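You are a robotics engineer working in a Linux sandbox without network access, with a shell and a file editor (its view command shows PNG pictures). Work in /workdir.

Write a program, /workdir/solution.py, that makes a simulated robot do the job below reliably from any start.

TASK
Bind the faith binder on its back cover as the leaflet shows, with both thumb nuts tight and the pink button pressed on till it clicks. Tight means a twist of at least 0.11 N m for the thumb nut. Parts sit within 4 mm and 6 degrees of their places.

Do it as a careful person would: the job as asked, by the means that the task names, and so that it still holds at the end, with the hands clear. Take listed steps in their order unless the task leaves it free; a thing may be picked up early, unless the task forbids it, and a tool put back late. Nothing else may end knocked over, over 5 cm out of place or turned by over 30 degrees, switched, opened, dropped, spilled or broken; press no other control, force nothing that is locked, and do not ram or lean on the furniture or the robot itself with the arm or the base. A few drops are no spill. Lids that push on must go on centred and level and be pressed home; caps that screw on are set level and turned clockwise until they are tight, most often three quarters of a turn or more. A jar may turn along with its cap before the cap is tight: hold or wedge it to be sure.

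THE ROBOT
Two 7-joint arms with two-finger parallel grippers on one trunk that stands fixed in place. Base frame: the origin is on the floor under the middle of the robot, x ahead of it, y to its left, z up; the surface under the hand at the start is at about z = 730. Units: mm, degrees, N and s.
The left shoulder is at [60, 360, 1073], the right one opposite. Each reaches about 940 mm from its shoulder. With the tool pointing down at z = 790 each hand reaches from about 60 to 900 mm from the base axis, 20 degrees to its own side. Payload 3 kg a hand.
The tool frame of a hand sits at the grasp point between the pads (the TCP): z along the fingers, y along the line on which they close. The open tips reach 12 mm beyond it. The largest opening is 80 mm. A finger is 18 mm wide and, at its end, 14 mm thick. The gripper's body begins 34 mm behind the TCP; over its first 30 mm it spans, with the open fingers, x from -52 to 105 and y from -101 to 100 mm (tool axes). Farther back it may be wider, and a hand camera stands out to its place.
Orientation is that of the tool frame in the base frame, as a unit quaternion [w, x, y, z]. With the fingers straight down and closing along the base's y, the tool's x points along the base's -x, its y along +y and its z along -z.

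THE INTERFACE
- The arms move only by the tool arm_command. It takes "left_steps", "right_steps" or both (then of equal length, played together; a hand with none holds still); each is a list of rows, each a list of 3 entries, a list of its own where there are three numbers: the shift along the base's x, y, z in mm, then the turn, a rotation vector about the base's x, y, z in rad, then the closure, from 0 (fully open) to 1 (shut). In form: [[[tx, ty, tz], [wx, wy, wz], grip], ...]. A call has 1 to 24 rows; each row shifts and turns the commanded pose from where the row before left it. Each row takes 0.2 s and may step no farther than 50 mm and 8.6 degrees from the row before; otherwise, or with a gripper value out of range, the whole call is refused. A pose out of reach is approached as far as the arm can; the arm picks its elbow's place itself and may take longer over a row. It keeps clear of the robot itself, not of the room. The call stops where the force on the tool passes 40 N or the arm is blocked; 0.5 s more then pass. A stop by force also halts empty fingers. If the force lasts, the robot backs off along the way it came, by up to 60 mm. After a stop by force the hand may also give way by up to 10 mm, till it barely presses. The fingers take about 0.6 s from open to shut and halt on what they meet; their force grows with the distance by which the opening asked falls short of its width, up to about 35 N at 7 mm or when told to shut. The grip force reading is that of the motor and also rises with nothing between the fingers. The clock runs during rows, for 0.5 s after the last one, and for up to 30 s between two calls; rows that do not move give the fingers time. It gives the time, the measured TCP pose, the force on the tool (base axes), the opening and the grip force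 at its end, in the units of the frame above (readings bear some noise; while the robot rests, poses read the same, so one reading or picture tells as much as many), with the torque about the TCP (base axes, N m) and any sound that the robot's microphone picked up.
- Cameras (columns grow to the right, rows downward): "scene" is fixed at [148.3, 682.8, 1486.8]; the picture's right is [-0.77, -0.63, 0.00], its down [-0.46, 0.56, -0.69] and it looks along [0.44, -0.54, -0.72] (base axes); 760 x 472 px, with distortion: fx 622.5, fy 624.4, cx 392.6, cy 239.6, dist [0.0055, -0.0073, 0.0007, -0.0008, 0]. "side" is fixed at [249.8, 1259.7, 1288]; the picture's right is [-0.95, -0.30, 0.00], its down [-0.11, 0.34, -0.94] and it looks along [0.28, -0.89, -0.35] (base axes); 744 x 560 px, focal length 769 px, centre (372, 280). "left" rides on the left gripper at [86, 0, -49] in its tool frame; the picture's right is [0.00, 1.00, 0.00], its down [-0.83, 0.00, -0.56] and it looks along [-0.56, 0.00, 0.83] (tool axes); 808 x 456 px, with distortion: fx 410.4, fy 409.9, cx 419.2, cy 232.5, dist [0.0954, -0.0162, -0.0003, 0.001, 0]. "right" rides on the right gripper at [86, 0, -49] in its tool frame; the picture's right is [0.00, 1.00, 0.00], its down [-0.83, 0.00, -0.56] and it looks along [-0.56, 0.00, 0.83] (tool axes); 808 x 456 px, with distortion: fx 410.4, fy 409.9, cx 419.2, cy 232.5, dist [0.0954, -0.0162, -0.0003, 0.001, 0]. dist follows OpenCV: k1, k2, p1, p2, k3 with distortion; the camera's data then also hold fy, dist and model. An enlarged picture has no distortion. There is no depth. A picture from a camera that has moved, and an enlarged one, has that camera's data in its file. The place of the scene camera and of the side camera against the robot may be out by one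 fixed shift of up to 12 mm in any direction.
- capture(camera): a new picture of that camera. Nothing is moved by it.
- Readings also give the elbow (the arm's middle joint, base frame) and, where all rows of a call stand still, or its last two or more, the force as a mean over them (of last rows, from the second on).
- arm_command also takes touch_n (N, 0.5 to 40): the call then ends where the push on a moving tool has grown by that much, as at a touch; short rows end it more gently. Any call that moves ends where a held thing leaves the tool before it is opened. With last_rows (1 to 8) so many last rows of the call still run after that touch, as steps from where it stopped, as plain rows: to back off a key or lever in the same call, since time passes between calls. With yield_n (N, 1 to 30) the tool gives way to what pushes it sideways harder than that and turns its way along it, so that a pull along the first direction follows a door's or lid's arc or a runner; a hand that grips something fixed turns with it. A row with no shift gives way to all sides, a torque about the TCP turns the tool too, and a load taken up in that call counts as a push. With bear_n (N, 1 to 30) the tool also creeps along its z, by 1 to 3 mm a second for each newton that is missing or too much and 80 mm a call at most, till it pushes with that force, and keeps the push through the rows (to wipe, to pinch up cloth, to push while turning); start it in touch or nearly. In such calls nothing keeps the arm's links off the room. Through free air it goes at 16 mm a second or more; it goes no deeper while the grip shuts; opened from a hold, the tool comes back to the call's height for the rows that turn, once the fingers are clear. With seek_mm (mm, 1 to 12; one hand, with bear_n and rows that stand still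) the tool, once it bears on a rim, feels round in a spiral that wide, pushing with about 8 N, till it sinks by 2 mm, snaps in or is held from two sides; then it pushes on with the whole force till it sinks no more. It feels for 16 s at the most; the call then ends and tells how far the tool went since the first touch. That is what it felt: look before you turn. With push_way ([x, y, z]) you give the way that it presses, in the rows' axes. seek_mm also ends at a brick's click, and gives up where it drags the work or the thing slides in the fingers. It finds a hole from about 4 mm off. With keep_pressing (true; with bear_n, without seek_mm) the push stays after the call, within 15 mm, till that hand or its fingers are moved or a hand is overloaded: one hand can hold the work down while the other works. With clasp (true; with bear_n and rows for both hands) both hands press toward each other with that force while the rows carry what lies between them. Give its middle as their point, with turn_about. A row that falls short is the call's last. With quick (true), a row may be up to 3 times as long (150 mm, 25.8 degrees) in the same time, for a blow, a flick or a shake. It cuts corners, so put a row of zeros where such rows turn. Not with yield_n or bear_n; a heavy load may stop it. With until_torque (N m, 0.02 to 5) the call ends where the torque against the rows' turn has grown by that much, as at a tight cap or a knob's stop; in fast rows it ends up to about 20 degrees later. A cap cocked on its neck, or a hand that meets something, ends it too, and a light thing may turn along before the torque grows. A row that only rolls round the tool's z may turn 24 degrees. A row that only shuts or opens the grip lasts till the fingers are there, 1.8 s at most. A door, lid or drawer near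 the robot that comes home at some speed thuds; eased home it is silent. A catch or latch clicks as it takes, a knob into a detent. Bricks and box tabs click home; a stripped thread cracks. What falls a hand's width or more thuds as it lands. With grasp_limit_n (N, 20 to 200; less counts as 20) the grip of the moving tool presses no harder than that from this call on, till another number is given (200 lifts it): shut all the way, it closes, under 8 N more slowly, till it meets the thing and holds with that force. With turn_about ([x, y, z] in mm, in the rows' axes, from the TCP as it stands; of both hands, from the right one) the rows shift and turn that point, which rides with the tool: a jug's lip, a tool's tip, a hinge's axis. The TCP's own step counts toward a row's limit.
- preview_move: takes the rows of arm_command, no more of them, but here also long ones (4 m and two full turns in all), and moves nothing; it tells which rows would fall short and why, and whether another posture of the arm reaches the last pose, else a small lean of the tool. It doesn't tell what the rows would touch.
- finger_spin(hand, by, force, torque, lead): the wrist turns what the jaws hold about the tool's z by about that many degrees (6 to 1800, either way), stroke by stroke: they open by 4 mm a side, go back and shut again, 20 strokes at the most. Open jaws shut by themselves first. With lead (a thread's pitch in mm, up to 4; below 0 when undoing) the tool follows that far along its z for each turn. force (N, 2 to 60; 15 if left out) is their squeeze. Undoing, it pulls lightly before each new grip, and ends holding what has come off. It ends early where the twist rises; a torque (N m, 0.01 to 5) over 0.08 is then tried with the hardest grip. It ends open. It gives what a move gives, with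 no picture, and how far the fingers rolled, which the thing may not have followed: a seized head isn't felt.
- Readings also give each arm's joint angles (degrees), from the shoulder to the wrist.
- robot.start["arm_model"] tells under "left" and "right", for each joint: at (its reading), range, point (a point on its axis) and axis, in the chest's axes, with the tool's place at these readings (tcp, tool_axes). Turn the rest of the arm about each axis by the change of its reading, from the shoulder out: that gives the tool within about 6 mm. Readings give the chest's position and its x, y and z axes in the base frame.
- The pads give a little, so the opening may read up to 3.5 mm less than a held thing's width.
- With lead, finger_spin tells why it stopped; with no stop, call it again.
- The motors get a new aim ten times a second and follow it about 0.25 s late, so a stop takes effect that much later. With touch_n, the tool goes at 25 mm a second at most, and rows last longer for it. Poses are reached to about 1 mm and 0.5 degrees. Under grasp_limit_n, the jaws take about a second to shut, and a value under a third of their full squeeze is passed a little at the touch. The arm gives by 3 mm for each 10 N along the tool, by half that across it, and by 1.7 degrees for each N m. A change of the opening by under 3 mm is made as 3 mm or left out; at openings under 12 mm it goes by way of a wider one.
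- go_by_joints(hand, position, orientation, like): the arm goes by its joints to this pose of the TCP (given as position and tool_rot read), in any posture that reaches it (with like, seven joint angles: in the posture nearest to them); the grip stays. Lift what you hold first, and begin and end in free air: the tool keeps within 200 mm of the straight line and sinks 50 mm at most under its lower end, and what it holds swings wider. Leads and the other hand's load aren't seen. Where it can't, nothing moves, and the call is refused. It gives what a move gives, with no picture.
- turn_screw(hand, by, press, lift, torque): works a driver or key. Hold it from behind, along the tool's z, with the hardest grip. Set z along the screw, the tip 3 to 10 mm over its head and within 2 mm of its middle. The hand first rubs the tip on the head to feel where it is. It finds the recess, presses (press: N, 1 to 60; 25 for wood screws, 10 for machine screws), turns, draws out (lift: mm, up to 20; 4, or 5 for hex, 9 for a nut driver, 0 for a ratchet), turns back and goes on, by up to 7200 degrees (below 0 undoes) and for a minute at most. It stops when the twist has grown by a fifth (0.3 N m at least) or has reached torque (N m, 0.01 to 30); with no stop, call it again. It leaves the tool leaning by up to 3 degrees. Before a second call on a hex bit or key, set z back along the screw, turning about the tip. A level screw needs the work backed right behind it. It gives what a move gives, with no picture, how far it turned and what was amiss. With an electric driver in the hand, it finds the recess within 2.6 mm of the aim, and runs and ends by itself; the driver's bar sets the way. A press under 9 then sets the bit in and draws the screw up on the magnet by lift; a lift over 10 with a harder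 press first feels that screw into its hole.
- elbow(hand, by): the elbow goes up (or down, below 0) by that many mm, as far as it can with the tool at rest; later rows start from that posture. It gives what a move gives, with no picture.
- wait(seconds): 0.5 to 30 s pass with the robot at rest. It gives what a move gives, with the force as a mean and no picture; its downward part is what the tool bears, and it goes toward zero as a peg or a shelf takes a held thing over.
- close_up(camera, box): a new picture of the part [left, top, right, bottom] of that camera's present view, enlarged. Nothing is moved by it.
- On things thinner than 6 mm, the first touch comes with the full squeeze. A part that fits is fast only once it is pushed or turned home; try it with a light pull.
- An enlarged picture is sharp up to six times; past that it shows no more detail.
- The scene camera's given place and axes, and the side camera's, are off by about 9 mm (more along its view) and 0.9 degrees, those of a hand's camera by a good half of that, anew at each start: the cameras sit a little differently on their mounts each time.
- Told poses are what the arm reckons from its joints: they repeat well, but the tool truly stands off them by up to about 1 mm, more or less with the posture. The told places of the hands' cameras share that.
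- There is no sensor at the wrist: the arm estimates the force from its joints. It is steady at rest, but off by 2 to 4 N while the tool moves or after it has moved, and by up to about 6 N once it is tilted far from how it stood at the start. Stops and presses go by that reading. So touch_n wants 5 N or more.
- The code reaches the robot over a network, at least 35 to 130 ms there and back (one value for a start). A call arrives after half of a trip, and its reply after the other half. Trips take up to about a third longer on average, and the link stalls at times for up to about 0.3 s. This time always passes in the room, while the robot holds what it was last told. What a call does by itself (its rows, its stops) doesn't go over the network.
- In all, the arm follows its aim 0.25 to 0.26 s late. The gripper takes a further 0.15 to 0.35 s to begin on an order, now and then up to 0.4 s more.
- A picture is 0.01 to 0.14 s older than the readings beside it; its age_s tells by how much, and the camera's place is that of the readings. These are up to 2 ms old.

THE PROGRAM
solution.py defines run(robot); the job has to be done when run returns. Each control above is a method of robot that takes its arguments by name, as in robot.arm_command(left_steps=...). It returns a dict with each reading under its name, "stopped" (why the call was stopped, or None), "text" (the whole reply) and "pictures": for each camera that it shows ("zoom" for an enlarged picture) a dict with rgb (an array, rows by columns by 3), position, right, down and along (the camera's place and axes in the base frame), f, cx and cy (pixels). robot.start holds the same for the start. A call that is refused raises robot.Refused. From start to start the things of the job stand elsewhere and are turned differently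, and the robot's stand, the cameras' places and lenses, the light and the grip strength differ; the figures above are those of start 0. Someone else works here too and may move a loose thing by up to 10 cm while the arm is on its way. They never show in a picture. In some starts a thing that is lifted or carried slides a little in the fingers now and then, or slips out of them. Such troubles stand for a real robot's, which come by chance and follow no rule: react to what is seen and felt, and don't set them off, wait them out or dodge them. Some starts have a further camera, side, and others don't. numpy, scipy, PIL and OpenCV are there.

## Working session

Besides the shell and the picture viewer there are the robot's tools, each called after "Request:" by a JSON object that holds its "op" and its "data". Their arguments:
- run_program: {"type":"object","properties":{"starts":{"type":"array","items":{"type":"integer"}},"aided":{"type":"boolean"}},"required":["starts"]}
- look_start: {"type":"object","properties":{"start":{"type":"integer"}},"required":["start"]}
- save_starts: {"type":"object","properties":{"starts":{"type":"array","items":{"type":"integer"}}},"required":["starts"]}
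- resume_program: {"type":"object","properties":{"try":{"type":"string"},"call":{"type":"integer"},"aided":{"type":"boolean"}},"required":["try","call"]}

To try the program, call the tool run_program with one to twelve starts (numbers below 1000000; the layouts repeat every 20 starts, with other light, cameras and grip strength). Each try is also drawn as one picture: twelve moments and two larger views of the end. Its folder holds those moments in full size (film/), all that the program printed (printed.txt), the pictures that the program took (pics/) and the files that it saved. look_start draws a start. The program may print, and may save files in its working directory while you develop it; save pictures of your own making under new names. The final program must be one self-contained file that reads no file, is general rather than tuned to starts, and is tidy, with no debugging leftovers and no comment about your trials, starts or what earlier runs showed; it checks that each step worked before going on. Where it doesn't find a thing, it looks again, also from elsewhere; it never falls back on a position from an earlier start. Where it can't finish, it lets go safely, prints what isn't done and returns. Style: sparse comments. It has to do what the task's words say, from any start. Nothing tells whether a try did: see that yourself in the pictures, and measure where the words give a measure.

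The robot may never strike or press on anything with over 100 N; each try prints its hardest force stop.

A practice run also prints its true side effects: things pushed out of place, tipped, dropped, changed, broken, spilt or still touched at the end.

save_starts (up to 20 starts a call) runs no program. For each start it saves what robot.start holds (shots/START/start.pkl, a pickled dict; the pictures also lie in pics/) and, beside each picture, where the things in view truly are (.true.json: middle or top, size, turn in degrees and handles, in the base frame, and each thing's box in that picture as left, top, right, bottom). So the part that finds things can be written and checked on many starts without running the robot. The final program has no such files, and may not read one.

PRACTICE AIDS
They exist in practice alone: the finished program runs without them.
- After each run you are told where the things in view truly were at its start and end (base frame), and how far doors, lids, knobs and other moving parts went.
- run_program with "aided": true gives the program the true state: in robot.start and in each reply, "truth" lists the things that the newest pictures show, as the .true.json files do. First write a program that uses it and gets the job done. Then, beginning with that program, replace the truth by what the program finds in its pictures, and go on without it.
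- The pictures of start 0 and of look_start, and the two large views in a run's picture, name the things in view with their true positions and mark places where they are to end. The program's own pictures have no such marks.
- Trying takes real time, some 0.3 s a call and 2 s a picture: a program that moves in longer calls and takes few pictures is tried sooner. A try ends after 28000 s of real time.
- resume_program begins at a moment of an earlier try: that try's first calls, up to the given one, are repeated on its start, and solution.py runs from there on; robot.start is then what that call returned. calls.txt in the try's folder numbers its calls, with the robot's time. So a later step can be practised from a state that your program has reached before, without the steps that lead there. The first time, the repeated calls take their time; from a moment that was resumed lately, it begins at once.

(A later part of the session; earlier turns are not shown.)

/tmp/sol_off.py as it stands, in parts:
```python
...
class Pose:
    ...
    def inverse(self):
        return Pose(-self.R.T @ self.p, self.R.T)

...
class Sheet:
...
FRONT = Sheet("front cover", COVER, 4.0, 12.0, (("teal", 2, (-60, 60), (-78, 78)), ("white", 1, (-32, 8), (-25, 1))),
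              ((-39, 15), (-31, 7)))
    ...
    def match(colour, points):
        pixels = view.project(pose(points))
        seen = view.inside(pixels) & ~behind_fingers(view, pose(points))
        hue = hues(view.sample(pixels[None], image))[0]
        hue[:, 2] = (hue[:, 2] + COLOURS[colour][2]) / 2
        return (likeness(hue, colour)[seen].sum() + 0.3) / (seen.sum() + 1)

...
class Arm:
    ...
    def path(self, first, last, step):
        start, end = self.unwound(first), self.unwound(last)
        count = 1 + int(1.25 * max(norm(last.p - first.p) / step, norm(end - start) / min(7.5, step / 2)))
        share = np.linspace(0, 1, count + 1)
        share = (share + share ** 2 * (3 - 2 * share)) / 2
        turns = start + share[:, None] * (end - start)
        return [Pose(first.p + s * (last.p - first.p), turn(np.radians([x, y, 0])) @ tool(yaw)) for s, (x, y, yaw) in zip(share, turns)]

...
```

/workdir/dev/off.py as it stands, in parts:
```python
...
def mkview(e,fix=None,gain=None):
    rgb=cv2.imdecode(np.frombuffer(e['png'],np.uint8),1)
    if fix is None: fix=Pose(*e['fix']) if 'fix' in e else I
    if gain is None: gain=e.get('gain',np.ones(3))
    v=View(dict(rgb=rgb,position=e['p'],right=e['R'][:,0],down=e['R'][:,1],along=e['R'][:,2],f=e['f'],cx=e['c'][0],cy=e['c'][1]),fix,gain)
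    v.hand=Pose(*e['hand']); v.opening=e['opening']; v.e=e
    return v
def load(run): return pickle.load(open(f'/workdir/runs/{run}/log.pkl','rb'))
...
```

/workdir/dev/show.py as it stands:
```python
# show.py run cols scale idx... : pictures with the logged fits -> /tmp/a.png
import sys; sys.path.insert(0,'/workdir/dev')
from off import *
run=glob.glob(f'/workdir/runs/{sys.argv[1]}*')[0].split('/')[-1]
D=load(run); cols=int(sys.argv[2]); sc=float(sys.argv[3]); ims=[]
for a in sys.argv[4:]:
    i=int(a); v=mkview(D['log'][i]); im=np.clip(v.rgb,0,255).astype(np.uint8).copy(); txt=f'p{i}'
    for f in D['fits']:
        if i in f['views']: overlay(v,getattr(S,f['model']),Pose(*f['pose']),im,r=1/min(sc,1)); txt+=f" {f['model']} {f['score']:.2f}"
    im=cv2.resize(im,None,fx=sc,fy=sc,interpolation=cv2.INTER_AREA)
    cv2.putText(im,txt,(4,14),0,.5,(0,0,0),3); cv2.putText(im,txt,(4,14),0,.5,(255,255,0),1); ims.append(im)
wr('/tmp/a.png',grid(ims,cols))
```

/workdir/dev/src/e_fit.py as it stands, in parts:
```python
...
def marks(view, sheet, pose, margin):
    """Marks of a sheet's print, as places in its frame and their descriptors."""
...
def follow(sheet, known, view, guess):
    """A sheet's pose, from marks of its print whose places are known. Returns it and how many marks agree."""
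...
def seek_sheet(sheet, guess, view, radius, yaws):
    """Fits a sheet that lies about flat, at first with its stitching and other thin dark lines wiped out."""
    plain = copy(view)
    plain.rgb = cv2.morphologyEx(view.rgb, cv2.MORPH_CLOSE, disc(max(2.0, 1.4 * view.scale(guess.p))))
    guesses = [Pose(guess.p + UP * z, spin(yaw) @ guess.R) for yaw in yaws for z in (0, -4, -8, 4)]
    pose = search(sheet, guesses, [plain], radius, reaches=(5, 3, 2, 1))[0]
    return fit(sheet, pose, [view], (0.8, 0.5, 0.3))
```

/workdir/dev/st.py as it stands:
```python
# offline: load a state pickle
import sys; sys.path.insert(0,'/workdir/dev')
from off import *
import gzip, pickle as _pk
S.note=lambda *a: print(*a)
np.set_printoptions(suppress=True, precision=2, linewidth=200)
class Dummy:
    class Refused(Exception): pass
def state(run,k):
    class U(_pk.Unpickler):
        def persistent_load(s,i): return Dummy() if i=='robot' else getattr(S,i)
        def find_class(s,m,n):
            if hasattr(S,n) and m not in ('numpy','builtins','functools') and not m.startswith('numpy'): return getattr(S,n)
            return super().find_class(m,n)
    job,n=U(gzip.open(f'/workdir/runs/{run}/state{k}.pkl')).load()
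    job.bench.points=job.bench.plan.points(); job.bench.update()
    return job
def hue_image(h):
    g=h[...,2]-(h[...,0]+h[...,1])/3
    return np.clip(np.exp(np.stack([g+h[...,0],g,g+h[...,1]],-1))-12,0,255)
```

Request:
{"op": "run_program", "data": {"starts": [41,42,43,44,45,47,48,49]}}

```text
start 41: the program ran to its end; ended at 1141 s after 561 calls; force stops 0; side effects: none; picture: runs/024_start41/film.png
truly, at the start (base frame, mm): green album page middle [753.0, -352.0, 744.0], turned 6.0 degrees; wooden spacer middle [577.0, -145.0, 743.0], turned -22.0 degrees; wooden spacer middle [355.0, -164.0, 735.0], turned 73.0 degrees; yellow album page middle [727.0, 200.0, 744.0], turned -90.0 degrees; wooden spacer middle [507.0, 80.0, 743.0], turned 96.0 degrees; wooden spacer middle [486.0, -220.0, 738.0], turned -61.0 degrees; rainbow album page middle [769.0, 367.0, 744.0], turned 108.0 degrees; wooden spacer middle [520.0, -268.0, 743.0], turned -20.0 degrees; wooden spacer middle [568.0, -268.0, 743.0], turned -140.0 degrees; striped album page middle [714.0, -126.0, 744.0], turned 10.0 degrees; wooden spacer middle [515.0, -326.0, 743.0], turned -95.0 degrees; wooden spacer middle [549.0, -85.0, 743.0], turned -53.0 degrees; front cover middle [371.0, 108.0, 737.0], turned 11.0 degrees; thumb nut middle [569.0, 198.0, 744.0], turned 37.0 degrees; thumb nut middle [483.0, -139.0, 736.0], turned 8.0 degrees; pink cover button middle [603.0, -204.0, 743.0], turned -47.0 degrees
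truly, at the end (base frame, mm): green album page middle [636.0, 33.0, 748.0], turned -90.0 degrees; wooden spacer middle [675.0, 78.0, 763.0], turned -61.0 degrees; wooden spacer middle [675.0, 79.0, 789.0], turned 25.0 degrees; yellow album page middle [635.0, 33.0, 761.0], turned -90.0 degrees; wooden spacer middle [675.0, 78.0, 750.0], turned 57.0 degrees; wooden spacer middle [595.0, 79.0, 763.0], turned 28.0 degrees; rainbow album page middle [636.0, 33.0, 774.0], turned -90.0 degrees; wooden spacer middle [595.0, 79.0, 776.0], turned -37.0 degrees; wooden spacer middle [675.0, 78.0, 776.0], turned -157.0 degrees; striped album page middle [636.0, 33.0, 787.0], turned -90.0 degrees; wooden spacer middle [595.0, 79.0, 789.0], turned -96.0 degrees; wooden spacer middle [594.0, 79.0, 750.0], turned -82.0 degrees; front cover middle [636.0, 31.0, 801.0], turned -90.0 degrees; thumb nut middle [595.0, 79.0, 805.0], turned 101.0 degrees; thumb nut middle [675.0, 79.0, 805.0], turned 8.0 degrees; pink cover button middle [596.0, 19.0, 803.0], turned -62.0 degrees
setback: the spacer slipped out of the fingers
setback: the spacer slipped out of the fingers
all done

start 42: the program ran to its end; ended at 974 s after 482 calls; force stops 0; side effects: none; picture: runs/024_start42/film.png
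truly, at the start (base frame, mm): green album page middle [791.0, -288.0, 744.0], turned 35.0 degrees; wooden spacer middle [547.0, -14.0, 743.0], turned -107.0 degrees; wooden spacer middle [519.0, -113.0, 743.0], turned -105.0 degrees; yellow album page middle [727.0, 250.0, 744.0], turned -90.0 degrees; wooden spacer middle [396.0, 56.0, 735.0], turned 25.0 degrees; wooden spacer middle [459.0, 178.0, 735.0], turned -58.0 degrees; rainbow album page middle [741.0, 435.0, 744.0], turned -30.0 degrees; wooden spacer middle [396.0, -91.0, 735.0], turned -104.0 degrees; wooden spacer middle [511.0, -169.0, 743.0], turned -172.0 degrees; striped album page middle [727.0, -86.0, 744.0], turned -90.0 degrees; wooden spacer middle [564.0, -285.0, 743.0], turned -164.0 degrees; wooden spacer middle [524.0, 79.0, 743.0], turned 45.0 degrees; front cover middle [552.0, 412.0, 745.0], turned 16.0 degrees; thumb nut middle [467.0, 74.0, 736.0], turned -142.0 degrees; thumb nut middle [484.0, 249.0, 740.0], turned 89.0 degrees; pink cover button middle [512.0, 25.0, 743.0], turned -177.0 degrees
truly, at the end (base frame, mm): green album page middle [635.0, 82.0, 748.0], turned -90.0 degrees; wooden spacer middle [595.0, 128.0, 763.0], turned -119.0 degrees; wooden spacer middle [675.0, 129.0, 776.0], turned -121.0 degrees; yellow album page middle [636.0, 82.0, 761.0], turned -90.0 degrees; wooden spacer middle [674.0, 128.0, 763.0], turned 59.0 degrees; wooden spacer middle [594.0, 129.0, 750.0], turned -59.0 degrees; rainbow album page middle [636.0, 83.0, 774.0], turned -90.0 degrees; wooden spacer middle [675.0, 129.0, 789.0], turned -148.0 degrees; wooden spacer middle [595.0, 129.0, 776.0], turned 179.0 degrees; striped album page middle [636.0, 84.0, 787.0], turned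 -90.0 degrees; wooden spacer middle [595.0, 129.0, 789.0], turned -179.0 degrees; wooden spacer middle [674.0, 128.0, 750.0], turned 30.0 degrees; front cover middle [636.0, 82.0, 801.0], turned -90.0 degrees; thumb nut middle [675.0, 129.0, 805.0], turned -144.0 degrees; thumb nut middle [595.0, 129.0, 805.0], turned 9.0 degrees; pink cover button middle [596.0, 69.0, 803.0], turned -162.0 degrees
setback: the spacer is no longer there
all done

start 43: the program ran to its end; ended at 1175 s after 582 calls; force stops 0; side effects: none; picture: runs/024_start43/film.png
truly, at the start (base frame, mm): green album page middle [737.0, -267.0, 744.0], turned 76.0 degrees; wooden spacer middle [421.0, -47.0, 735.0], turned -16.0 degrees; wooden spacer middle [448.0, -171.0, 735.0], turned -170.0 degrees; yellow album page middle [727.0, 250.0, 744.0], turned -90.0 degrees; wooden spacer middle [518.0, 75.0, 743.0], turned 134.0 degrees; wooden spacer middle [529.0, -72.0, 743.0], turned -32.0 degrees; rainbow album page middle [751.0, 413.0, 744.0], turned -108.0 degrees; wooden spacer middle [519.0, -334.0, 735.0], turned 59.0 degrees; wooden spacer middle [463.0, -108.0, 735.0], turned -66.0 degrees; striped album page middle [727.0, -86.0, 744.0], turned -90.0 degrees; wooden spacer middle [507.0, -291.0, 743.0], turned 27.0 degrees; wooden spacer middle [483.0, -238.0, 737.0], turned 84.0 degrees; front cover middle [454.0, 266.0, 742.0], turned -1.0 degrees; thumb nut middle [561.0, 430.0, 744.0], turned 127.0 degrees; thumb nut middle [443.0, 89.0, 736.0], turned -11.0 degrees; pink cover button middle [607.0, -80.0, 743.0], turned 178.0 degrees
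truly, at the end (base frame, mm): green album page middle [636.0, 83.0, 748.0], turned -90.0 degrees; wooden spacer middle [675.0, 129.0, 763.0], turned -78.0 degrees; wooden spacer middle [675.0, 129.0, 776.0], turned 160.0 degrees; yellow album page middle [635.0, 83.0, 761.0], turned -90.0 degrees; wooden spacer middle [675.0, 128.0, 750.0], turned 113.0 degrees; wooden spacer middle [595.0, 128.0, 750.0], turned -61.0 degrees; rainbow album page middle [636.0, 83.0, 774.0], turned -90.0 degrees; wooden spacer middle [596.0, 129.0, 789.0], turned -31.0 degrees; wooden spacer middle [595.0, 129.0, 763.0], turned -117.0 degrees; striped album page middle [637.0, 84.0, 787.0], turned -90.0 degrees; wooden spacer middle [676.0, 129.0, 789.0], turned 1.0 degrees; wooden spacer middle [596.0, 129.0, 776.0], turned 121.0 degrees; front cover middle [637.0, 82.0, 801.0], turned -90.0 degrees; thumb nut middle [676.0, 129.0, 805.0], turned 124.0 degrees; thumb nut middle [596.0, 129.0, 805.0], turned -41.0 degrees; pink cover button middle [597.0, 70.0, 803.0], turned 104.0 degrees
setback: the spacer slipped out of the fingers
setback: the spacer slipped out of the fingers
all done

start 44: the program ran to its end; ended at 1132 s after 521 calls; force stops 0; side effects: none; picture: runs/024_start44/film.png
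truly, at the start (base frame, mm): green album page middle [834.0, -259.0, 744.0], turned 150.0 degrees; wooden spacer middle [451.0, -28.0, 735.0], turned 108.0 degrees; wooden spacer middle [531.0, 24.0, 737.0], turned -79.0 degrees; yellow album page middle [777.0, 250.0, 744.0], turned -90.0 degrees; wooden spacer middle [579.0, -206.0, 743.0], turned 82.0 degrees; wooden spacer middle [648.0, -111.0, 743.0], turned -153.0 degrees; rainbow album page middle [841.0, 465.0, 744.0], turned -26.0 degrees; wooden spacer middle [435.0, 72.0, 735.0], turned 175.0 degrees; wooden spacer middle [392.0, -181.0, 735.0], turned -174.0 degrees; striped album page middle [777.0, -86.0, 744.0], turned -90.0 degrees; wooden spacer middle [640.0, -181.0, 743.0], turned -54.0 degrees; wooden spacer middle [562.0, 97.0, 743.0], turned -162.0 degrees; front cover middle [560.0, 365.0, 745.0], turned -49.0 degrees; thumb nut middle [589.0, -56.0, 744.0], turned -160.0 degrees; thumb nut middle [578.0, 139.0, 744.0], turned 8.0 degrees; pink cover button middle [496.0, -173.0, 735.0], turned 56.0 degrees
truly, at the end (base frame, mm): green album page middle [686.0, 84.0, 748.0], turned -90.0 degrees; wooden spacer middle [646.0, 129.0, 763.0], turned 154.0 degrees; wooden spacer middle [645.0, 129.0, 750.0], turned 119.0 degrees; yellow album page middle [685.0, 83.0, 761.0], turned -90.0 degrees; wooden spacer middle [726.0, 129.0, 789.0], turned 87.0 degrees; wooden spacer middle [726.0, 129.0, 776.0], turned -121.0 degrees; rainbow album page middle [686.0, 83.0, 774.0], turned -90.0 degrees; wooden spacer middle [726.0, 129.0, 763.0], turned -171.0 degrees; wooden spacer middle [646.0, 129.0, 789.0], turned 158.0 degrees; striped album page middle [687.0, 83.0, 787.0], turned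 -90.0 degrees; wooden spacer middle [646.0, 129.0, 776.0], turned -60.0 degrees; wooden spacer middle [725.0, 129.0, 750.0], turned 177.0 degrees; front cover middle [687.0, 82.0, 801.0], turned -90.0 degrees; thumb nut middle [646.0, 129.0, 805.0], turned 141.0 degrees; thumb nut middle [726.0, 129.0, 805.0], turned 13.0 degrees; pink cover button middle [647.0, 70.0, 803.0], turned 41.0 degrees
all done

start 45: the program ran to its end; ended at 1516 s after 874 calls; force stops 0; side effects: none; picture: runs/024_start45/film.png
truly, at the start (base frame, mm): green album page middle [820.0, -264.0, 744.0], turned -149.0 degrees; wooden spacer middle [477.0, 116.0, 735.0], turned -50.0 degrees; wooden spacer middle [554.0, -178.0, 743.0], turned -97.0 degrees; yellow album page middle [727.0, 250.0, 744.0], turned -90.0 degrees; wooden spacer middle [412.0, -75.0, 735.0], turned 22.0 degrees; wooden spacer middle [368.0, -43.0, 735.0], turned -74.0 degrees; rainbow album page middle [756.0, 414.0, 744.0], turned 158.0 degrees; wooden spacer middle [425.0, 91.0, 735.0], turned 178.0 degrees; wooden spacer middle [526.0, -38.0, 743.0], turned -111.0 degrees; striped album page middle [712.0, -67.0, 744.0], turned 85.0 degrees; wooden spacer middle [418.0, -193.0, 735.0], turned -45.0 degrees; wooden spacer middle [609.0, -318.0, 743.0], turned -59.0 degrees; front cover middle [504.0, 410.0, 745.0], turned -154.0 degrees; thumb nut middle [605.0, 174.0, 744.0], turned 25.0 degrees; thumb nut middle [433.0, 143.0, 736.0], turned 122.0 degrees; pink cover button middle [446.0, -9.0, 735.0], turned 74.0 degrees
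truly, at the end (base frame, mm): green album page middle [636.0, 82.0, 748.0], turned -89.0 degrees; wooden spacer middle [594.0, 127.0, 750.0], turned -58.0 degrees; wooden spacer middle [594.0, 128.0, 776.0], turned -121.0 degrees; yellow album page middle [635.0, 82.0, 761.0], turned -90.0 degrees; wooden spacer middle [594.0, 128.0, 763.0], turned -23.0 degrees; wooden spacer middle [674.0, 127.0, 776.0], turned -2.0 degrees; rainbow album page middle [635.0, 82.0, 774.0], turned -90.0 degrees; wooden spacer middle [674.0, 128.0, 763.0], turned -150.0 degrees; wooden spacer middle [674.0, 127.0, 750.0], turned -137.0 degrees; striped album page middle [635.0, 83.0, 787.0], turned -90.0 degrees; wooden spacer middle [675.0, 128.0, 789.0], turned -61.0 degrees; wooden spacer middle [595.0, 128.0, 789.0], turned -60.0 degrees; front cover middle [635.0, 80.0, 801.0], turned -90.0 degrees; thumb nut middle [605.0, 174.0, 744.0], turned 25.0 degrees; thumb nut middle [675.0, 128.0, 805.0], turned 137.0 degrees; pink cover button middle [446.0, -9.0, 735.0], turned 74.0 degrees
setback: the green page was not caught
setback: the front cover has shifted in the fingers
setback: the front cover has shifted in the fingers
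setback: the front cover has shifted in the fingers
setback: the front cover has shifted in the fingers
setback: the front cover has shifted in the fingers
setback: the front cover has shifted in the fingers
setback: there is no way to take the thumb nut
setback: there is no way to take the thumb nut
setback: there is no way to take the thumb nut
setback: there is no way to take the thumb nut
setback: there is no way to take the thumb nut
setback: there is no way to take the thumb nut
setback: there is no way to take the thumb nut
setback: there is no way to take the thumb nut
NOT DONE thumb nut 2

start 47: the program ran to its end; ended at 1059 s after 512 calls; force stops 0; side effects: none; picture: runs/024_start47/film.png
truly, at the start (base frame, mm): green album page middle [778.0, -352.0, 744.0], turned 96.0 degrees; wooden spacer middle [452.0, 98.0, 735.0], turned -60.0 degrees; wooden spacer middle [529.0, -291.0, 743.0], turned -164.0 degrees; yellow album page middle [727.0, 200.0, 744.0], turned -90.0 degrees; wooden spacer middle [449.0, -117.0, 735.0], turned 175.0 degrees; wooden spacer middle [522.0, 49.0, 743.0], turned 128.0 degrees; rainbow album page middle [823.0, 370.0, 744.0], turned -105.0 degrees; wooden spacer middle [498.0, -190.0, 743.0], turned 115.0 degrees; wooden spacer middle [482.0, -288.0, 735.0], turned -114.0 degrees; striped album page middle [727.0, -136.0, 744.0], turned -90.0 degrees; wooden spacer middle [498.0, -147.0, 743.0], turned -101.0 degrees; wooden spacer middle [506.0, -41.0, 743.0], turned 107.0 degrees; front cover middle [552.0, 363.0, 745.0], turned 104.0 degrees; thumb nut middle [573.0, 194.0, 744.0], turned -15.0 degrees; thumb nut middle [510.0, 214.0, 744.0], turned -166.0 degrees; pink cover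 button middle [403.0, -138.0, 735.0], turned 85.0 degrees
truly, at the end (base frame, mm): green album page middle [635.0, 31.0, 748.0], turned -90.0 degrees; wooden spacer middle [675.0, 78.0, 763.0], turned -30.0 degrees; wooden spacer middle [596.0, 78.0, 789.0], turned -144.0 degrees; yellow album page middle [635.0, 32.0, 761.0], turned -90.0 degrees; wooden spacer middle [595.0, 77.0, 763.0], turned -120.0 degrees; wooden spacer middle [674.0, 78.0, 750.0], turned 99.0 degrees; rainbow album page middle [635.0, 32.0, 774.0], turned -91.0 degrees; wooden spacer middle [595.0, 78.0, 776.0], turned 119.0 degrees; wooden spacer middle [676.0, 78.0, 789.0], turned -121.0 degrees; striped album page middle [636.0, 32.0, 787.0], turned -90.0 degrees; wooden spacer middle [675.0, 78.0, 776.0], turned -120.0 degrees; wooden spacer middle [595.0, 77.0, 750.0], turned 60.0 degrees; front cover middle [636.0, 29.0, 801.0], turned -90.0 degrees; thumb nut middle [595.0, 77.0, 805.0], turned 79.0 degrees; thumb nut middle [675.0, 78.0, 805.0], turned -91.0 degrees; pink cover button middle [596.0, 17.0, 803.0], turned 59.0 degrees
setback: the spacer is no longer there
setback: the front cover slipped out of the fingers
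all done

start 48: the program ran to its end; ended at 362 s after 230 calls; force stops 0; side effects: none; picture: runs/024_start48/film.png
truly, at the start (base frame, mm): green album page middle [790.0, -395.0, 744.0], turned -14.0 degrees; wooden spacer middle [437.0, 25.0, 735.0], turned 177.0 degrees; wooden spacer middle [596.0, -401.0, 743.0], turned -128.0 degrees; yellow album page middle [727.0, 100.0, 744.0], turned -90.0 degrees; wooden spacer middle [455.0, -408.0, 735.0], turned -30.0 degrees; wooden spacer middle [480.0, -331.0, 735.0], turned 107.0 degrees; rainbow album page middle [749.0, 267.0, 744.0], turned 151.0 degrees; wooden spacer middle [545.0, -252.0, 743.0], turned 143.0 degrees; wooden spacer middle [483.0, -60.0, 737.0], turned -89.0 degrees; striped album page middle [727.0, -236.0, 744.0], turned -90.0 degrees; wooden spacer middle [562.0, -186.0, 743.0], turned 99.0 degrees; wooden spacer middle [523.0, -142.0, 743.0], turned -123.0 degrees; front cover middle [558.0, 309.0, 745.0], turned -83.0 degrees; thumb nut middle [484.0, -129.0, 736.0], turned -10.0 degrees; thumb nut middle [600.0, -167.0, 744.0], turned 159.0 degrees; pink cover button middle [540.0, -438.0, 743.0], turned -113.0 degrees
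truly, at the end (base frame, mm): green album page middle [790.0, -395.0, 744.0], turned -14.0 degrees; wooden spacer middle [437.0, 25.0, 735.0], turned 177.0 degrees; wooden spacer middle [596.0, -401.0, 743.0], turned -128.0 degrees; yellow album page middle [727.0, 100.0, 744.0], turned -90.0 degrees; wooden spacer middle [455.0, -408.0, 735.0], turned -30.0 degrees; wooden spacer middle [480.0, -331.0, 735.0], turned 107.0 degrees; rainbow album page middle [749.0, 267.0, 744.0], turned 151.0 degrees; wooden spacer middle [545.0, -252.0, 743.0], turned 143.0 degrees; wooden spacer middle [483.0, -60.0, 737.0], turned -89.0 degrees; striped album page middle [727.0, -236.0, 744.0], turned -90.0 degrees; wooden spacer middle [562.0, -186.0, 743.0], turned 99.0 degrees; wooden spacer middle [523.0, -142.0, 743.0], turned -123.0 degrees; front cover middle [558.0, 309.0, 745.0], turned -83.0 degrees; thumb nut middle [484.0, -129.0, 736.0], turned -10.0 degrees; thumb nut middle [560.0, -147.0, 744.0], turned 133.0 degrees; pink cover button middle [540.0, -438.0, 743.0], turned -113.0 degrees
setback: the thumb nut slipped out of the fingers
setback: there is no way to take the thumb nut
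setback: there is no way to take the thumb nut
setback: there is no way to take the thumb nut
setback: there is no way to take the thumb nut
setback: there is no way to take the thumb nut
setback: there is no way to take the thumb nut
setback: there is no way to take the thumb nut
NOT DONE making room

start 49: the program ran to its end; ended at 948 s after 456 calls; force stops 0; side effects: none; picture: runs/024_start49/film.png
truly, at the start (base frame, mm): green album page middle [777.0, -312.0, 744.0], turned -170.0 degrees; wooden spacer middle [482.0, 10.0, 735.0], turned -119.0 degrees; wooden spacer middle [483.0, -216.0, 735.0], turned -159.0 degrees; yellow album page middle [727.0, 200.0, 744.0], turned -90.0 degrees; wooden spacer middle [506.0, -25.0, 743.0], turned 86.0 degrees; wooden spacer middle [414.0, -48.0, 735.0], turned 163.0 degrees; rainbow album page middle [693.0, 368.0, 744.0], turned -59.0 degrees; wooden spacer middle [481.0, -361.0, 735.0], turned -170.0 degrees; wooden spacer middle [576.0, -77.0, 743.0], turned 52.0 degrees; striped album page middle [727.0, -136.0, 744.0], turned -90.0 degrees; wooden spacer middle [534.0, -280.0, 743.0], turned 104.0 degrees; wooden spacer middle [536.0, -380.0, 735.0], turned 107.0 degrees; front cover middle [519.0, 299.0, 745.0], turned 2.0 degrees; thumb nut middle [426.0, 13.0, 736.0], turned 126.0 degrees; thumb nut middle [524.0, 39.0, 744.0], turned 44.0 degrees; pink cover button middle [597.0, -354.0, 743.0], turned -73.0 degrees
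truly, at the end (base frame, mm): green album page middle [635.0, 33.0, 748.0], turned -90.0 degrees; wooden spacer middle [675.0, 79.0, 763.0], turned -119.0 degrees; wooden spacer middle [675.0, 79.0, 776.0], turned -179.0 degrees; yellow album page middle [634.0, 33.0, 761.0], turned -90.0 degrees; wooden spacer middle [595.0, 78.0, 750.0], turned 58.0 degrees; wooden spacer middle [595.0, 78.0, 763.0], turned -152.0 degrees; rainbow album page middle [636.0, 33.0, 774.0], turned -90.0 degrees; wooden spacer middle [675.0, 79.0, 789.0], turned -178.0 degrees; wooden spacer middle [674.0, 78.0, 750.0], turned 23.0 degrees; striped album page middle [636.0, 33.0, 787.0], turned -90.0 degrees; wooden spacer middle [594.0, 78.0, 776.0], turned 90.0 degrees; wooden spacer middle [595.0, 78.0, 789.0], turned -179.0 degrees; front cover middle [633.0, 30.0, 801.0], turned -91.0 degrees; thumb nut middle [595.0, 78.0, 805.0], turned -114.0 degrees; thumb nut middle [675.0, 78.0, 805.0], turned -23.0 degrees; pink cover button middle [593.0, 19.0, 803.0], turned -60.0 degrees
all done
```

```bash
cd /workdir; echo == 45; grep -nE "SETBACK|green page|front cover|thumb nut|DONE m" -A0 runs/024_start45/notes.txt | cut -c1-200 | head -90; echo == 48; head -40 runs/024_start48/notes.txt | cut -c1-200
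```

```text
== 45
7:[41|p19] DONE making room
--
9:[44|p20] inspect green page [ 820.5 -263.3  740.7] 5 0.87
--
11:[47|p21] hover right green page [-0.4  0.  -0.1] 0.93 [-149.    4.   -3.]
--
13:[58|p22] inspect green page [ 736.6 -214.2  740.4] 0 0.9
14:[62|p23] hover right green page [-7.3  3.9  7. ] 0.45 [0. 0. 0.]
--
16:[67|p23] SETBACK the green page was not caught
17:[86|p28] seated green page [ 0.2 -1.4  0.3] 0.5 0.0
18:[89|p29] inspect green page [ 683.8 -240.8  740.7] 0 0.9
19:[93|p30] hover right green page [-0.6 -0.5 -0. ] 0.9 [-0. -0.  0.]
--
25:[112|p33] seated green page [ 1.9  0.3 -0.4] 0.3 0.91
26:[112|p33] DONE the green page
--
37:[135|p39] DONE spacer 1 on the green page
--
48:[157|p45] DONE spacer 2 on the green page
--
146:[367|p97] inspect front cover [504.7 410.3 741.3] 0 0.86
147:[371|p98] hover left front cover [-1.   0.6 -0.3] 0.91 [26.  0. -0.]
--
150:[378|p99] SETBACK the front cover has shifted in the fingers
151:[414|p111] seated front cover [-1.9  0.5 -0.7] 1.6 0.0
152:[416|p112] inspect front cover [591.  394.  741.2] 0 0.88
153:[419|p113] hover left front cover [-1.2  0.1 -0.2] 0.92 [75.  0.  0.]
--
156:[426|p114] SETBACK the front cover has shifted in the fingers
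157:[448|p119] seated front cover [-2.   1.5 -0.4] 1.3 0.0
158:[450|p120] inspect front cover [589.6 392.7 741.4] 0 0.91
159:[453|p121] hover left front cover [-1.  -0.  -0.1] 0.91 [75.  0.  0.]
--
162:[460|p122] SETBACK the front cover has shifted in the fingers
163:[497|p134] seated front cover [-1.8  1.3 -0.2] 1.3 0.0
164:[499|p135] inspect front cover [495.2 376.4 740.8] 8 0.81
165:[502|p136] hover left front cover [-0.8  0.7  0.3] 0.92 [ 0.  8. -0.]
--
168:[509|p137] SETBACK the front cover has shifted in the fingers
169:[532|p142] seated front cover [-2.3  0.8 -0.2] 1.5 0.0
170:[536|p143] inspect front cover [422.  372.2 732.8] 0 0.97
171:[540|p144] hover left front cover [-1.3  0.5  0.4] 0.91 [-0. -0. -0.]
--
174:[547|p145] SETBACK the front cover has shifted in the fingers
175:[584|p157] seated front cover [-2.3  0.6 -0.5] 1.6 0.0
176:[587|p158] inspect front cover [418.6 369.  732.7] 0 0.97
177:[591|p159] hover left front cover [-0.8  1.7  0.5] 0.91 [-0.  0.  0.]
--
180:[598|p160] SETBACK the front cover has shifted in the fingers
181:[620|p165] seated front cover [-1.9  0.8 -0.9] 1.8 0.0
182:[622|p166] inspect front cover [401.  371.6 732.7] 0 0.74
183:[626|p167] hover left front cover [-0.7  0.3  0.5] 0.94 [165.  12.  -0.]
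--
189:[642|p170] seated front cover [ 0.1  0.2 -1. ] 0.2 0.85
190:[642|p170] DONE the front cover
--
192:[644|p171] inspect thumb nut [434.  143.3 734.6] 1 0.72
193:[647|p172] hover left thumb nut [0.7 0.3 0.2] 0.73 [165.  -0.   0.]
--
200:[664|p176] seated thumb nut [-0.1 -0.1  3.5] 0.5 0.81
--
202:[670|p177] seated thumb nut [-0.2 -0.2  0.8] 0.3 0.8
203:[670|p177] DONE thumb nut 1
--
205:[672|p178] inspect thumb nut [605.3 173.9 744. ] 0 0.81
206:[672|p178] SETBACK there is no way to take the thumb nut
207:[704|p190] seated thumb nut [-3.3  0.4  1.6] 0.6 0.32
208:[706|p191] inspect thumb nut [605.3 173.8 744.1] 0 0.82
209:[706|p191] SETBACK there is no way to take the thumb nut
210:[724|p196] seated thumb nut [-3.7  0.5  2.4] 0.3 0.31
211:[726|p197] inspect thumb nut [605.5 174.1 743.9] 0 0.83
212:[726|p197] SETBACK there is no way to take the thumb nut
213:[758|p209] seated thumb nut [-3.1  0.   1.7] 0.9 0.3
214:[760|p210] inspect thumb nut [605.6 174.3 744.1] 0 0.82
215:[760|p210] SETBACK there is no way to take the thumb nut
216:[779|p215] seated thumb nut [-3.6  0.2  2.4] 0.4 0.32
217:[781|p216] inspect thumb nut [605.6 174.  744.3] 0 0.83
218:[781|p216] SETBACK there is no way to take the thumb nut
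219:[813|p228] seated thumb nut [-3.6  0.1  2.2] 0.2 0.31
220:[815|p229] inspect thumb nut [605.1 173.6 743.7] 0 0.75
221:[815|p229] SETBACK there is no way to take the thumb nut
222:[833|p234] seated thumb nut [-0.2  0.5 -1.1] 1.8 0.31
223:[835|p235] inspect thumb nut [604.5 173.7 743.1] 1 0.76
224:[835|p235] SETBACK there is no way to take the thumb nut
225:[867|p247] seated thumb nut [ 0.4  0.7 -2.2] 1.1 0.35
226:[869|p248] inspect thumb nut [604.5 173.7 742.9] 0 0.73
227:[869|p248] SETBACK there is no way to take the thumb nut
228:[869|p248] NOT DONE thumb nut 2
== 48
[34|p15] right Drum [[674.2, -21.1, 810.7], [594.2, -21.2, 810.7]]
[34|p15] right Sheet [[675.1, -21.2, 809.9], [595.1, -21.3, 809.9]]
[41|p19] left Drum [[674.8, -21.0, 810.7], [594.8, -21.1, 810.7]]
[41|p19] left Sheet [[675.1, -21.0, 809.9], [595.1, -21.1, 809.9]]
[41|p19] DONE finding the binder
[41|p19] === state 0 after call 41
[43|p20] inspect thumb nut [ 600.6 -166.   744.4] 1 0.74
[43|p20] ferry right [-90.  -0.   0.] [442. -90. 745.] [180.   1.   0.]
[47|p21] hover right thumb nut [-1.  -0.4 -0.3] 0.8 [-90.  -0.   0.]
[51|p22] at grip [-0.03  0.08 -0.1 ] 0.84 [-0.53  1.75  8.69] 0.0
[52|p22] caught 19.8 -0.4
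[54|p22]    < arm_command {'stopped': 'stopped in row 9 (right hand): the held thing left the tool; the comma'}
[54|p22] SETBACK the thumb nut slipped out of the fingers
[72|p27] inspect thumb nut [ 560.3 -146.3  744.9] 5 0.73
[72|p27] SETBACK there is no way to take the thumb nut
[105|p39] inspect thumb nut [ 559.8 -146.6  744.4] 4 0.76
[105|p39] SETBACK there is no way to take the thumb nut
[124|p44] inspect thumb nut [ 560.6 -146.2  744.4] 4 0.75
[124|p44] SETBACK there is no way to take the thumb nut
[156|p56] inspect thumb nut [ 560.3 -146.3  744.7] 2 0.74
[156|p56] SETBACK there is no way to take the thumb nut
[174|p61] inspect thumb nut [ 560.  -146.7  744.2] 5 0.76
[174|p61] SETBACK there is no way to take the thumb nut
[207|p73] inspect thumb nut [ 559.9 -146.6  744.3] 4 0.76
[207|p73] SETBACK there is no way to take the thumb nut
[225|p78] inspect thumb nut [ 560.7 -146.5  744.1] 4 0.75
[225|p78] SETBACK there is no way to take the thumb nut
[225|p78] NOT DONE making room
```

```bash
cd /workdir; python3 dev/show.py 024_start48 2 0.7 20 27 56 78; cp /tmp/a.png /tmp/b.png; python3 dev/show.py 024_start45 2 0.7 0 178 98 99 23 168; grep -E "in hand" runs/024_start45/notes.txt | tail -14
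```

```text
[333|p88] in hand [0.33 0.47 9.02] [ 0.    0.55 -0.24] [-0.1 -1.2  0. ] 0.98 13.4
[338|p89] in hand [0.47 0.46 8.93] [ 0.14 -0.01 -0.08] [-0.   0.1 -0. ] 0.97 13.4
[355|p94] in hand [-0.33  0.44  8.26] [-0.25  0.64 -0.44] [ 0.1  0.2 -0. ] 0.97 13.2
[360|p95] in hand [0.01 0.47 8.05] [ 0.34  0.03 -0.2 ] [-0.1  0.1 -0. ] 0.97 13.2
[378|p99] in hand [ 10.71 -12.25  15.61] [-0.62 -0.36  1.38] [-1.2  0.7 -0.3] 0.15 37.2
[426|p114] in hand [ 12.59 -12.38  12.96] [ 0.28  0.03 -1.45] [ 0.7 -0.2  0.2] 0.18 37.2
[460|p122] in hand [ 18.83 -29.05  -5.63] [  6.49 -16.66 -20.07] [ 3.5  8.6 -5.1] 0.08 37.2
[509|p137] in hand [ 12.32 -12.31  13.37] [ 0.45 -0.16 -1.13] [-0.1 -0.1  0.1] 0.22 37.2
[547|p145] in hand [ 15.18 -15.41   6.66] [ 3.19 -3.81 -6.89] [2.7 2.1 0.5] 0.12 37.2
[598|p160] in hand [ 12.6  -12.13  12.99] [-0.03 -0.5  -1.26] [ 0.3 -0.8  0.3] 0.23 37.2
[633|p168] in hand [ 10.13 -12.25  17.65] [ 0.33  0.27 -0.32] [-0.   0.  -0.1] 0.55 37.2
[638|p169] in hand [ 10.28 -12.35  17.05] [ 0.15 -0.11 -0.6 ] [ 0.2 -0.4  0.1] 0.45 37.2
[655|p174] in hand [-0.37 -0.29  9.48] [-0.04  0.98 -0.04] [0.5 0.1 0. ] 0.87 21.0
[660|p175] in hand [-0.27 -0.23  9.45] [ 0.1   0.07 -0.03] [-0.4  0.2  0. ] 0.92 21.0
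```

View /tmp/b.png

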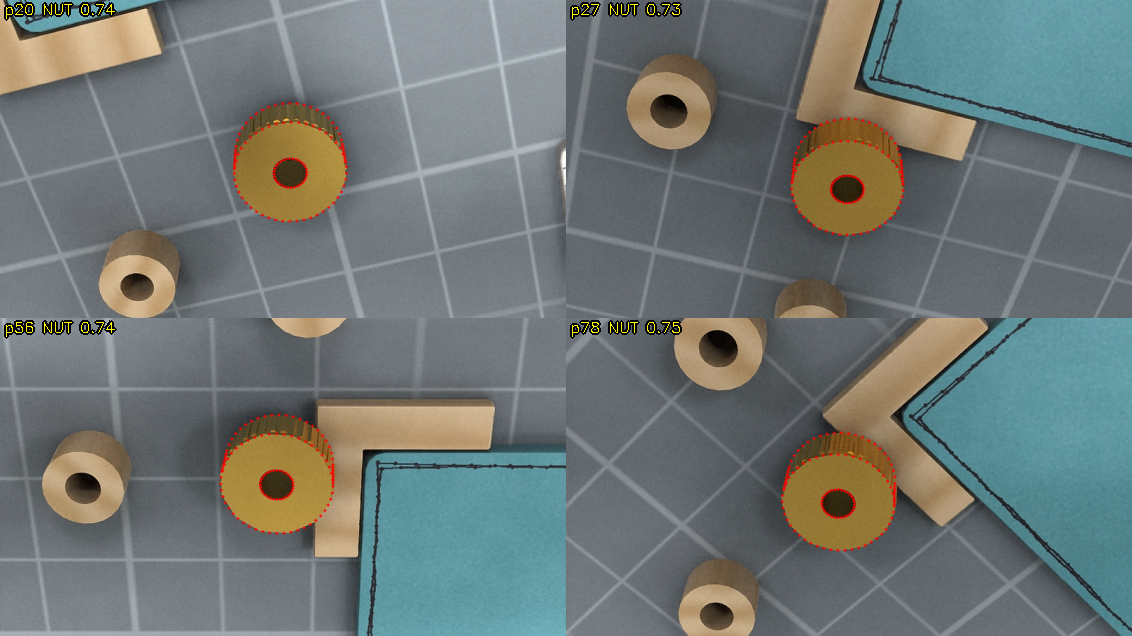

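View /tmp/a.png

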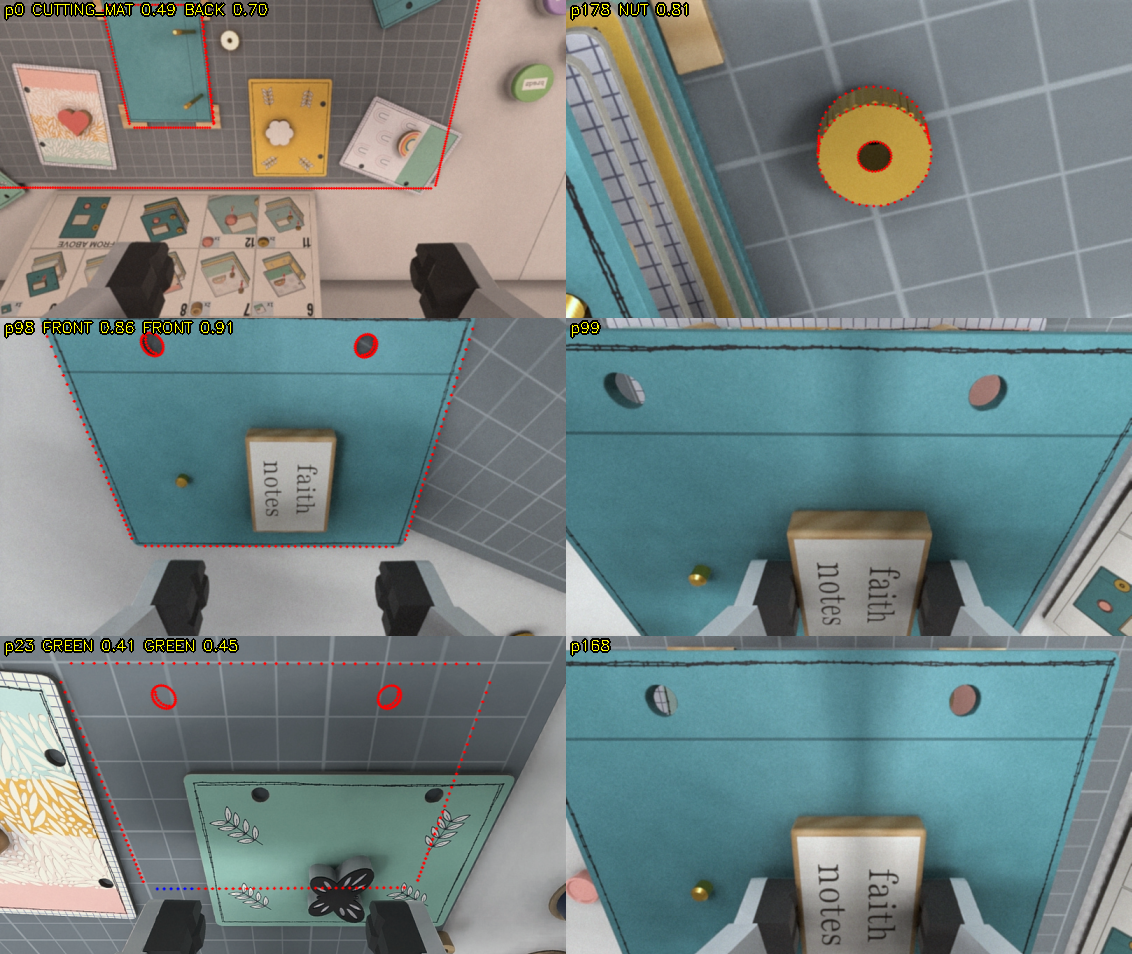

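```bash
cd /workdir; for r in 024_start41 024_start43 024_start47 024_start42; do echo == $r; grep -B4 -A4 -E "SETBACK" runs/$r/notes.txt | cut -c1-170; done
cat > /tmp/t.py <<'EOF'
import sys; sys.path.insert(0,'/workdir/dev')
from st import *
import glob,re
for f in sorted(glob.glob('/workdir/runs/02[34]_*/log.pkl')):
    run=f.split('/')[-2]; D=load(run); last={}
    for F in D['fits']: last[F['views'][0]]=F
    hover=None
    for l in open(f'/workdir/runs/{run}/notes.txt'):
        m=re.match(r'\[\d+\|p(\d+)\] (hover|in hand)(.*)',l)
        if not m: continue
        i=int(m[1])
        if m[2]=='hover': hover=i if 'front' in l else None; continue
        if hover is None: continue
        p=np.array(re.findall(r'-?\d+\.?\d*',m[3])[:6],float); p=p[:3]-p[3:]
        hv=mkview(D['log'][hover]); hp=Pose(*last[hover]['pose']); v=mkview(D['log'][i])
        g=v.hand@Pose(p,hv.hand.R.T@hp.R)
        a,n=follow(FRONT,marks(hv,FRONT,hp,-1),v,g)
        b,s=seek_sheet(FRONT,g,v,6,(-1.5,0,1.5))
        inv=v.hand.inverse()
        print(run,i,n,round(s,2),'edge-sift',(inv(b(FRONT.holes))-inv(a(FRONT.holes))).round(1).tolist(),'edge-guess',(inv(b(FRONT.holes))-inv(g(FRONT.holes))).round(1).tolist(), np.degrees(Rotation.from_matrix(g.R.T@b.R).as_rotvec()).round(1))
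        hover=None
EOF
python3 /tmp/t.py
```

```text
== 024_start41
[174|p52] hover right spacer [-0.1 -0.2 -0.1] 0.99 [-135.   -0.    0.]
[178|p53] at grip [-0.04  0.06  0.12] 0.99 [-1.12 -0.02  8.54] 0.0
[179|p53] caught 14.7 -1.2
[181|p53]    < arm_command {'stopped': 'stopped in row 8 (right hand): the held thing left the tool; the comma', 'heard': 'thud'}
[181|p53] SETBACK the spacer slipped out of the fingers
[199|p58] seated spacer [-2.8 -1.2  0. ] 0.5 0.26
[201|p59] inspect spacer [405.6  -6.2 737.2] 90 0.92
[201|p59] ferry right [-27. -22.  -0.] [411.  -6. 746.] [180.  45.   0.]
[206|p60] hover right spacer [-0.3 -1.2 -0. ] 0.93 [-27. -22.  -0.]
--
[336|p91] hover right spacer [-0.3 -0.5  0.1] 0.98 [-150.   -0.    0.]
[340|p92] at grip [0.   0.26 0.07] 0.97 [-0.76 -0.31  9.54] 0.0
[341|p92] caught 14.7 -1.2
[343|p92]    < arm_command {'stopped': 'stopped in row 7 (right hand): the held thing left the tool; the comma', 'heard': 'thud'}
[343|p92] SETBACK the spacer slipped out of the fingers
[375|p104] seated spacer [-4.4 -3.2 -0.5] 2.5 0.3
[378|p105] inspect spacer [ 372.1 -144.5  735.3] 0 0.98
[381|p106] hover right spacer [-0.1 -0.4  0.2] 0.98 [-120.   -0.    0.]
[385|p107] at grip [-0.15  0.08 -0.15] 0.99 [-1.14 -0.38  8.28] 0.0
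== 024_start43
[179|p60] hover left spacer [-0.   0.2  0.4] 0.98 [135.  -0.   0.]
[183|p61] at grip [-0.17  0.02  0.27] 0.95 [ 0.52 -0.62  8.79] 0.0
[184|p61] caught 15.0 -1.5
[186|p61]    < arm_command {'stopped': 'stopped in row 10 (left hand): the held thing left the tool; the comma'}
[186|p61] SETBACK the spacer slipped out of the fingers
[204|p66] seated spacer [-1.7  1.9 -0.5] 1.7 0.25
[206|p67] inspect spacer [474.1  -1.4 734.6] 0 0.98
[209|p68] hover left spacer [0.1 0.  0.6] 0.98 [165.  -0.   0.]
[213|p69] at grip [-0.4  -0.28  0.03] 0.96 [0.44 0.06 9.01] 0.0
--
[318|p94] hover left spacer [-0.8  1.9  0.2] 0.91 [  1. -22.   0.]
[322|p95] at grip [0.18 0.01 0.14] 0.91 [ 3.17  0.52 10.26] 0.0
[323|p95] caught 14.7 -1.2
[325|p95]    < arm_command {'stopped': 'stopped in row 12 (left hand): the held thing left the tool; the comma'}
[325|p95] SETBACK the spacer slipped out of the fingers
[357|p107] seated spacer [4.3 1.8 0.1] 0.8 0.28
[359|p108] inspect spacer [306.3 -55.2 734.6] 0 0.98
[362|p109] hover left spacer [ 0.5 -0.1  0.5] 0.99 [135.  -0.   0.]
[366|p110] at grip [0.09 0.19 0.11] 0.98 [-0.88 -0.27  9.96] 0.0
== 024_start47
[265|p75] === state 11 after call 265
[267|p76] inspect spacer [ 528.1 -290.3  743.3] 0 0.98
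[270|p77] hover right spacer [-0.2 -0.3 -0.3] 0.99 [-165.   -0.    0.]
[274|p78] at grip [-1.09 -0.54 -0.47] 0.17 [ 1.56 -0.92  9.06] 0.0
[274|p78] SETBACK the spacer is no longer there
[292|p83] seated spacer [-4.5  1.9  0.5] 0.4 0.33
[295|p84] inspect spacer [ 481.  -287.5  734.8] 0 0.97
[298|p85] hover right spacer [0.3 0.1 0.1] 0.99 [180.  -0.   0.]
[302|p86] at grip [-0.1  -0.26  0.36] 0.95 [-0.59 -0.9   8.39] 0.0
--
[340|p96] inspect front cover [551.1 363.7 741.7] 0 0.95
[343|p97] hover left front cover [ 0.1 -0.7 -0. ] 0.93 [-76.   0.   0.]
[347|p97] caught 37.2 2.3
[349|p97]    < arm_command {'stopped': 'stopped in row 22 (left hand): the held thing left the tool; the comma'}
[349|p97] SETBACK the front cover slipped out of the fingers
[381|p109] seated front cover [-2.4  1.8  1.9] 2.2 0.0
[383|p110] inspect front cover [583.9 194.5 752.7] 11 0.84
[386|p111] hover left front cover [-0.2 -0.1  0.4] 0.81 [-164.   11.    0.]
[390|p111] caught 37.2 2.3
== 024_start42
[103|p33] DONE spacer 1 on the green page
[103|p33] === state 3 after call 103
[105|p34] inspect spacer [547.  -14.1 743.3] 0 0.99
[108|p35] hover right spacer [ 5.7 11.9  0.2] 0.18 [-150.   -0.    0.]
[108|p35] SETBACK the spacer is no longer there
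[126|p40] seated spacer [-1.9  2.5 -0.4] 0.1 0.26
[128|p41] inspect spacer [458.8 178.7 734.6] 0 0.98
[131|p42] hover left spacer [ 0.1 -0.4  0.2] 0.99 [165.  -0.   0.]
[135|p43] at grip [-0.29  0.19  0.06] 0.94 [ 0.67 -0.25  9.06] 0.0
023_start40 101 110 0.8 edge-sift [[-0.0, 0.0, 0.2], [0.0, 0.0, 0.1]] edge-guess [[-0.5, -1.0, 0.0], [-0.3, -1.0, -0.1]] [ 0.1  0.1 -0.2]
023_start46 141 89 0.77 edge-sift [[-0.0, -0.0, 0.1], [0.0, -0.0, 0.1]] edge-guess [[-0.2, -1.1, -0.2], [-0.1, -1.1, -0.6]] [ 0.3 -0.2 -0.1]
023_start52 98 99 0.83 edge-sift [[-0.6, -0.0, 0.0], [-0.5, -0.0, 0.1]] edge-guess [[0.6, -0.7, -0.1], [0.7, -0.7, -0.3]] [ 0.1 -0.2 -0.1]
024_start41 119 196 0.8 edge-sift [[0.1, -0.1, 0.1], [0.1, -0.1, 0.2]] edge-guess [[-0.5, 1.5, -0.2], [-0.5, 1.5, -0.0]] [-0.1  0.1  0. ]
024_start42 100 43 0.8 edge-sift [[0.0, -0.0, 0.0], [0.1, -0.0, 0.1]] edge-guess [[0.1, 0.2, -0.3], [0.2, 0.2, -0.1]] [-0.1 -0.  -0. ]
024_start43 133 113 0.62 edge-sift [[0.6, -0.6, -1.4], [0.9, -0.6, -0.0]] edge-guess [[0.8, -0.6, -1.8], [1.0, -0.6, -0.4]] [-1.  -0.2 -0.1]
024_start44 104 101 0.83 edge-sift [[0.0, -0.1, 0.1], [0.1, -0.1, 0.1]] edge-guess [[-0.2, 0.4, -0.3], [-0.1, 0.4, -0.2]] [-0.1 -0.  -0. ]
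024_start45 99 3 0.7 edge-sift [[9.1, -16.7, -14.0], [3.1, -17.3, -6.5]] edge-guess [[-0.4, -0.3, -0.1], [-0.4, -0.3, -0.2]] [ 0.   0.1 -0. ]
024_start45 114 6 0.66 edge-sift [[0.7, 32.6, 19.7], [12.8, 16.7, -26.1]] edge-guess [[0.1, 0.3, -0.2], [0.1, 0.3, -0.2]] [ 0.  -0.2  0. ]
024_start45 122 5 0.64 edge-sift [[0.9, 1.2, -1.3], [3.2, 1.0, -5.7]] edge-guess [[0.1, 0.2, 0.1], [0.0, 0.2, 0.1]] [-0.  -0.2  0. ]
024_start45 137 17 0.67 edge-sift [[0.3, 0.0, 0.2], [0.2, 0.0, 0.0]] edge-guess [[0.7, -0.0, -1.0], [0.8, -0.0, -1.1]] [ 0.1  0.1 -0.1]
024_start45 145 20 0.64 edge-sift [[0.5, -0.2, -0.4], [0.5, -0.2, -0.9]] edge-guess [[0.4, -0.5, -0.5], [0.6, -0.5, -0.5]] [ 0.   0.  -0.2]
024_start45 160 9 0.66 edge-sift [[0.3, 0.1, 0.5], [0.1, 0.1, 0.3]] edge-guess [[0.1, -0.3, -0.7], [0.2, -0.3, -1.0]] [ 0.2 -0.1 -0.1]
024_start45 168 42 0.85 edge-sift [[-0.0, 0.1, 0.1], [-0.0, 0.1, 0.0]] edge-guess [[0.3, 0.2, -0.2], [0.3, 0.2, -0.2]] [-0.  -0.   0.1]
024_start47 112 93 0.72 edge-sift [[-0.1, -0.1, 0.1], [-0.0, -0.1, 0.2]] edge-guess [[-0.9, -0.1, 7.2], [-1.0, -0.1, 7.5]] [-0.2  4.1  0.1]
024_start49 95 135 0.81 edge-sift [[-0.0, -0.0, 0.1], [0.0, -0.0, 0.2]] edge-guess [[0.7, 1.6, -0.1], [0.8, 1.6, 0.0]] [-0.1 -0.  -0.1]
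```

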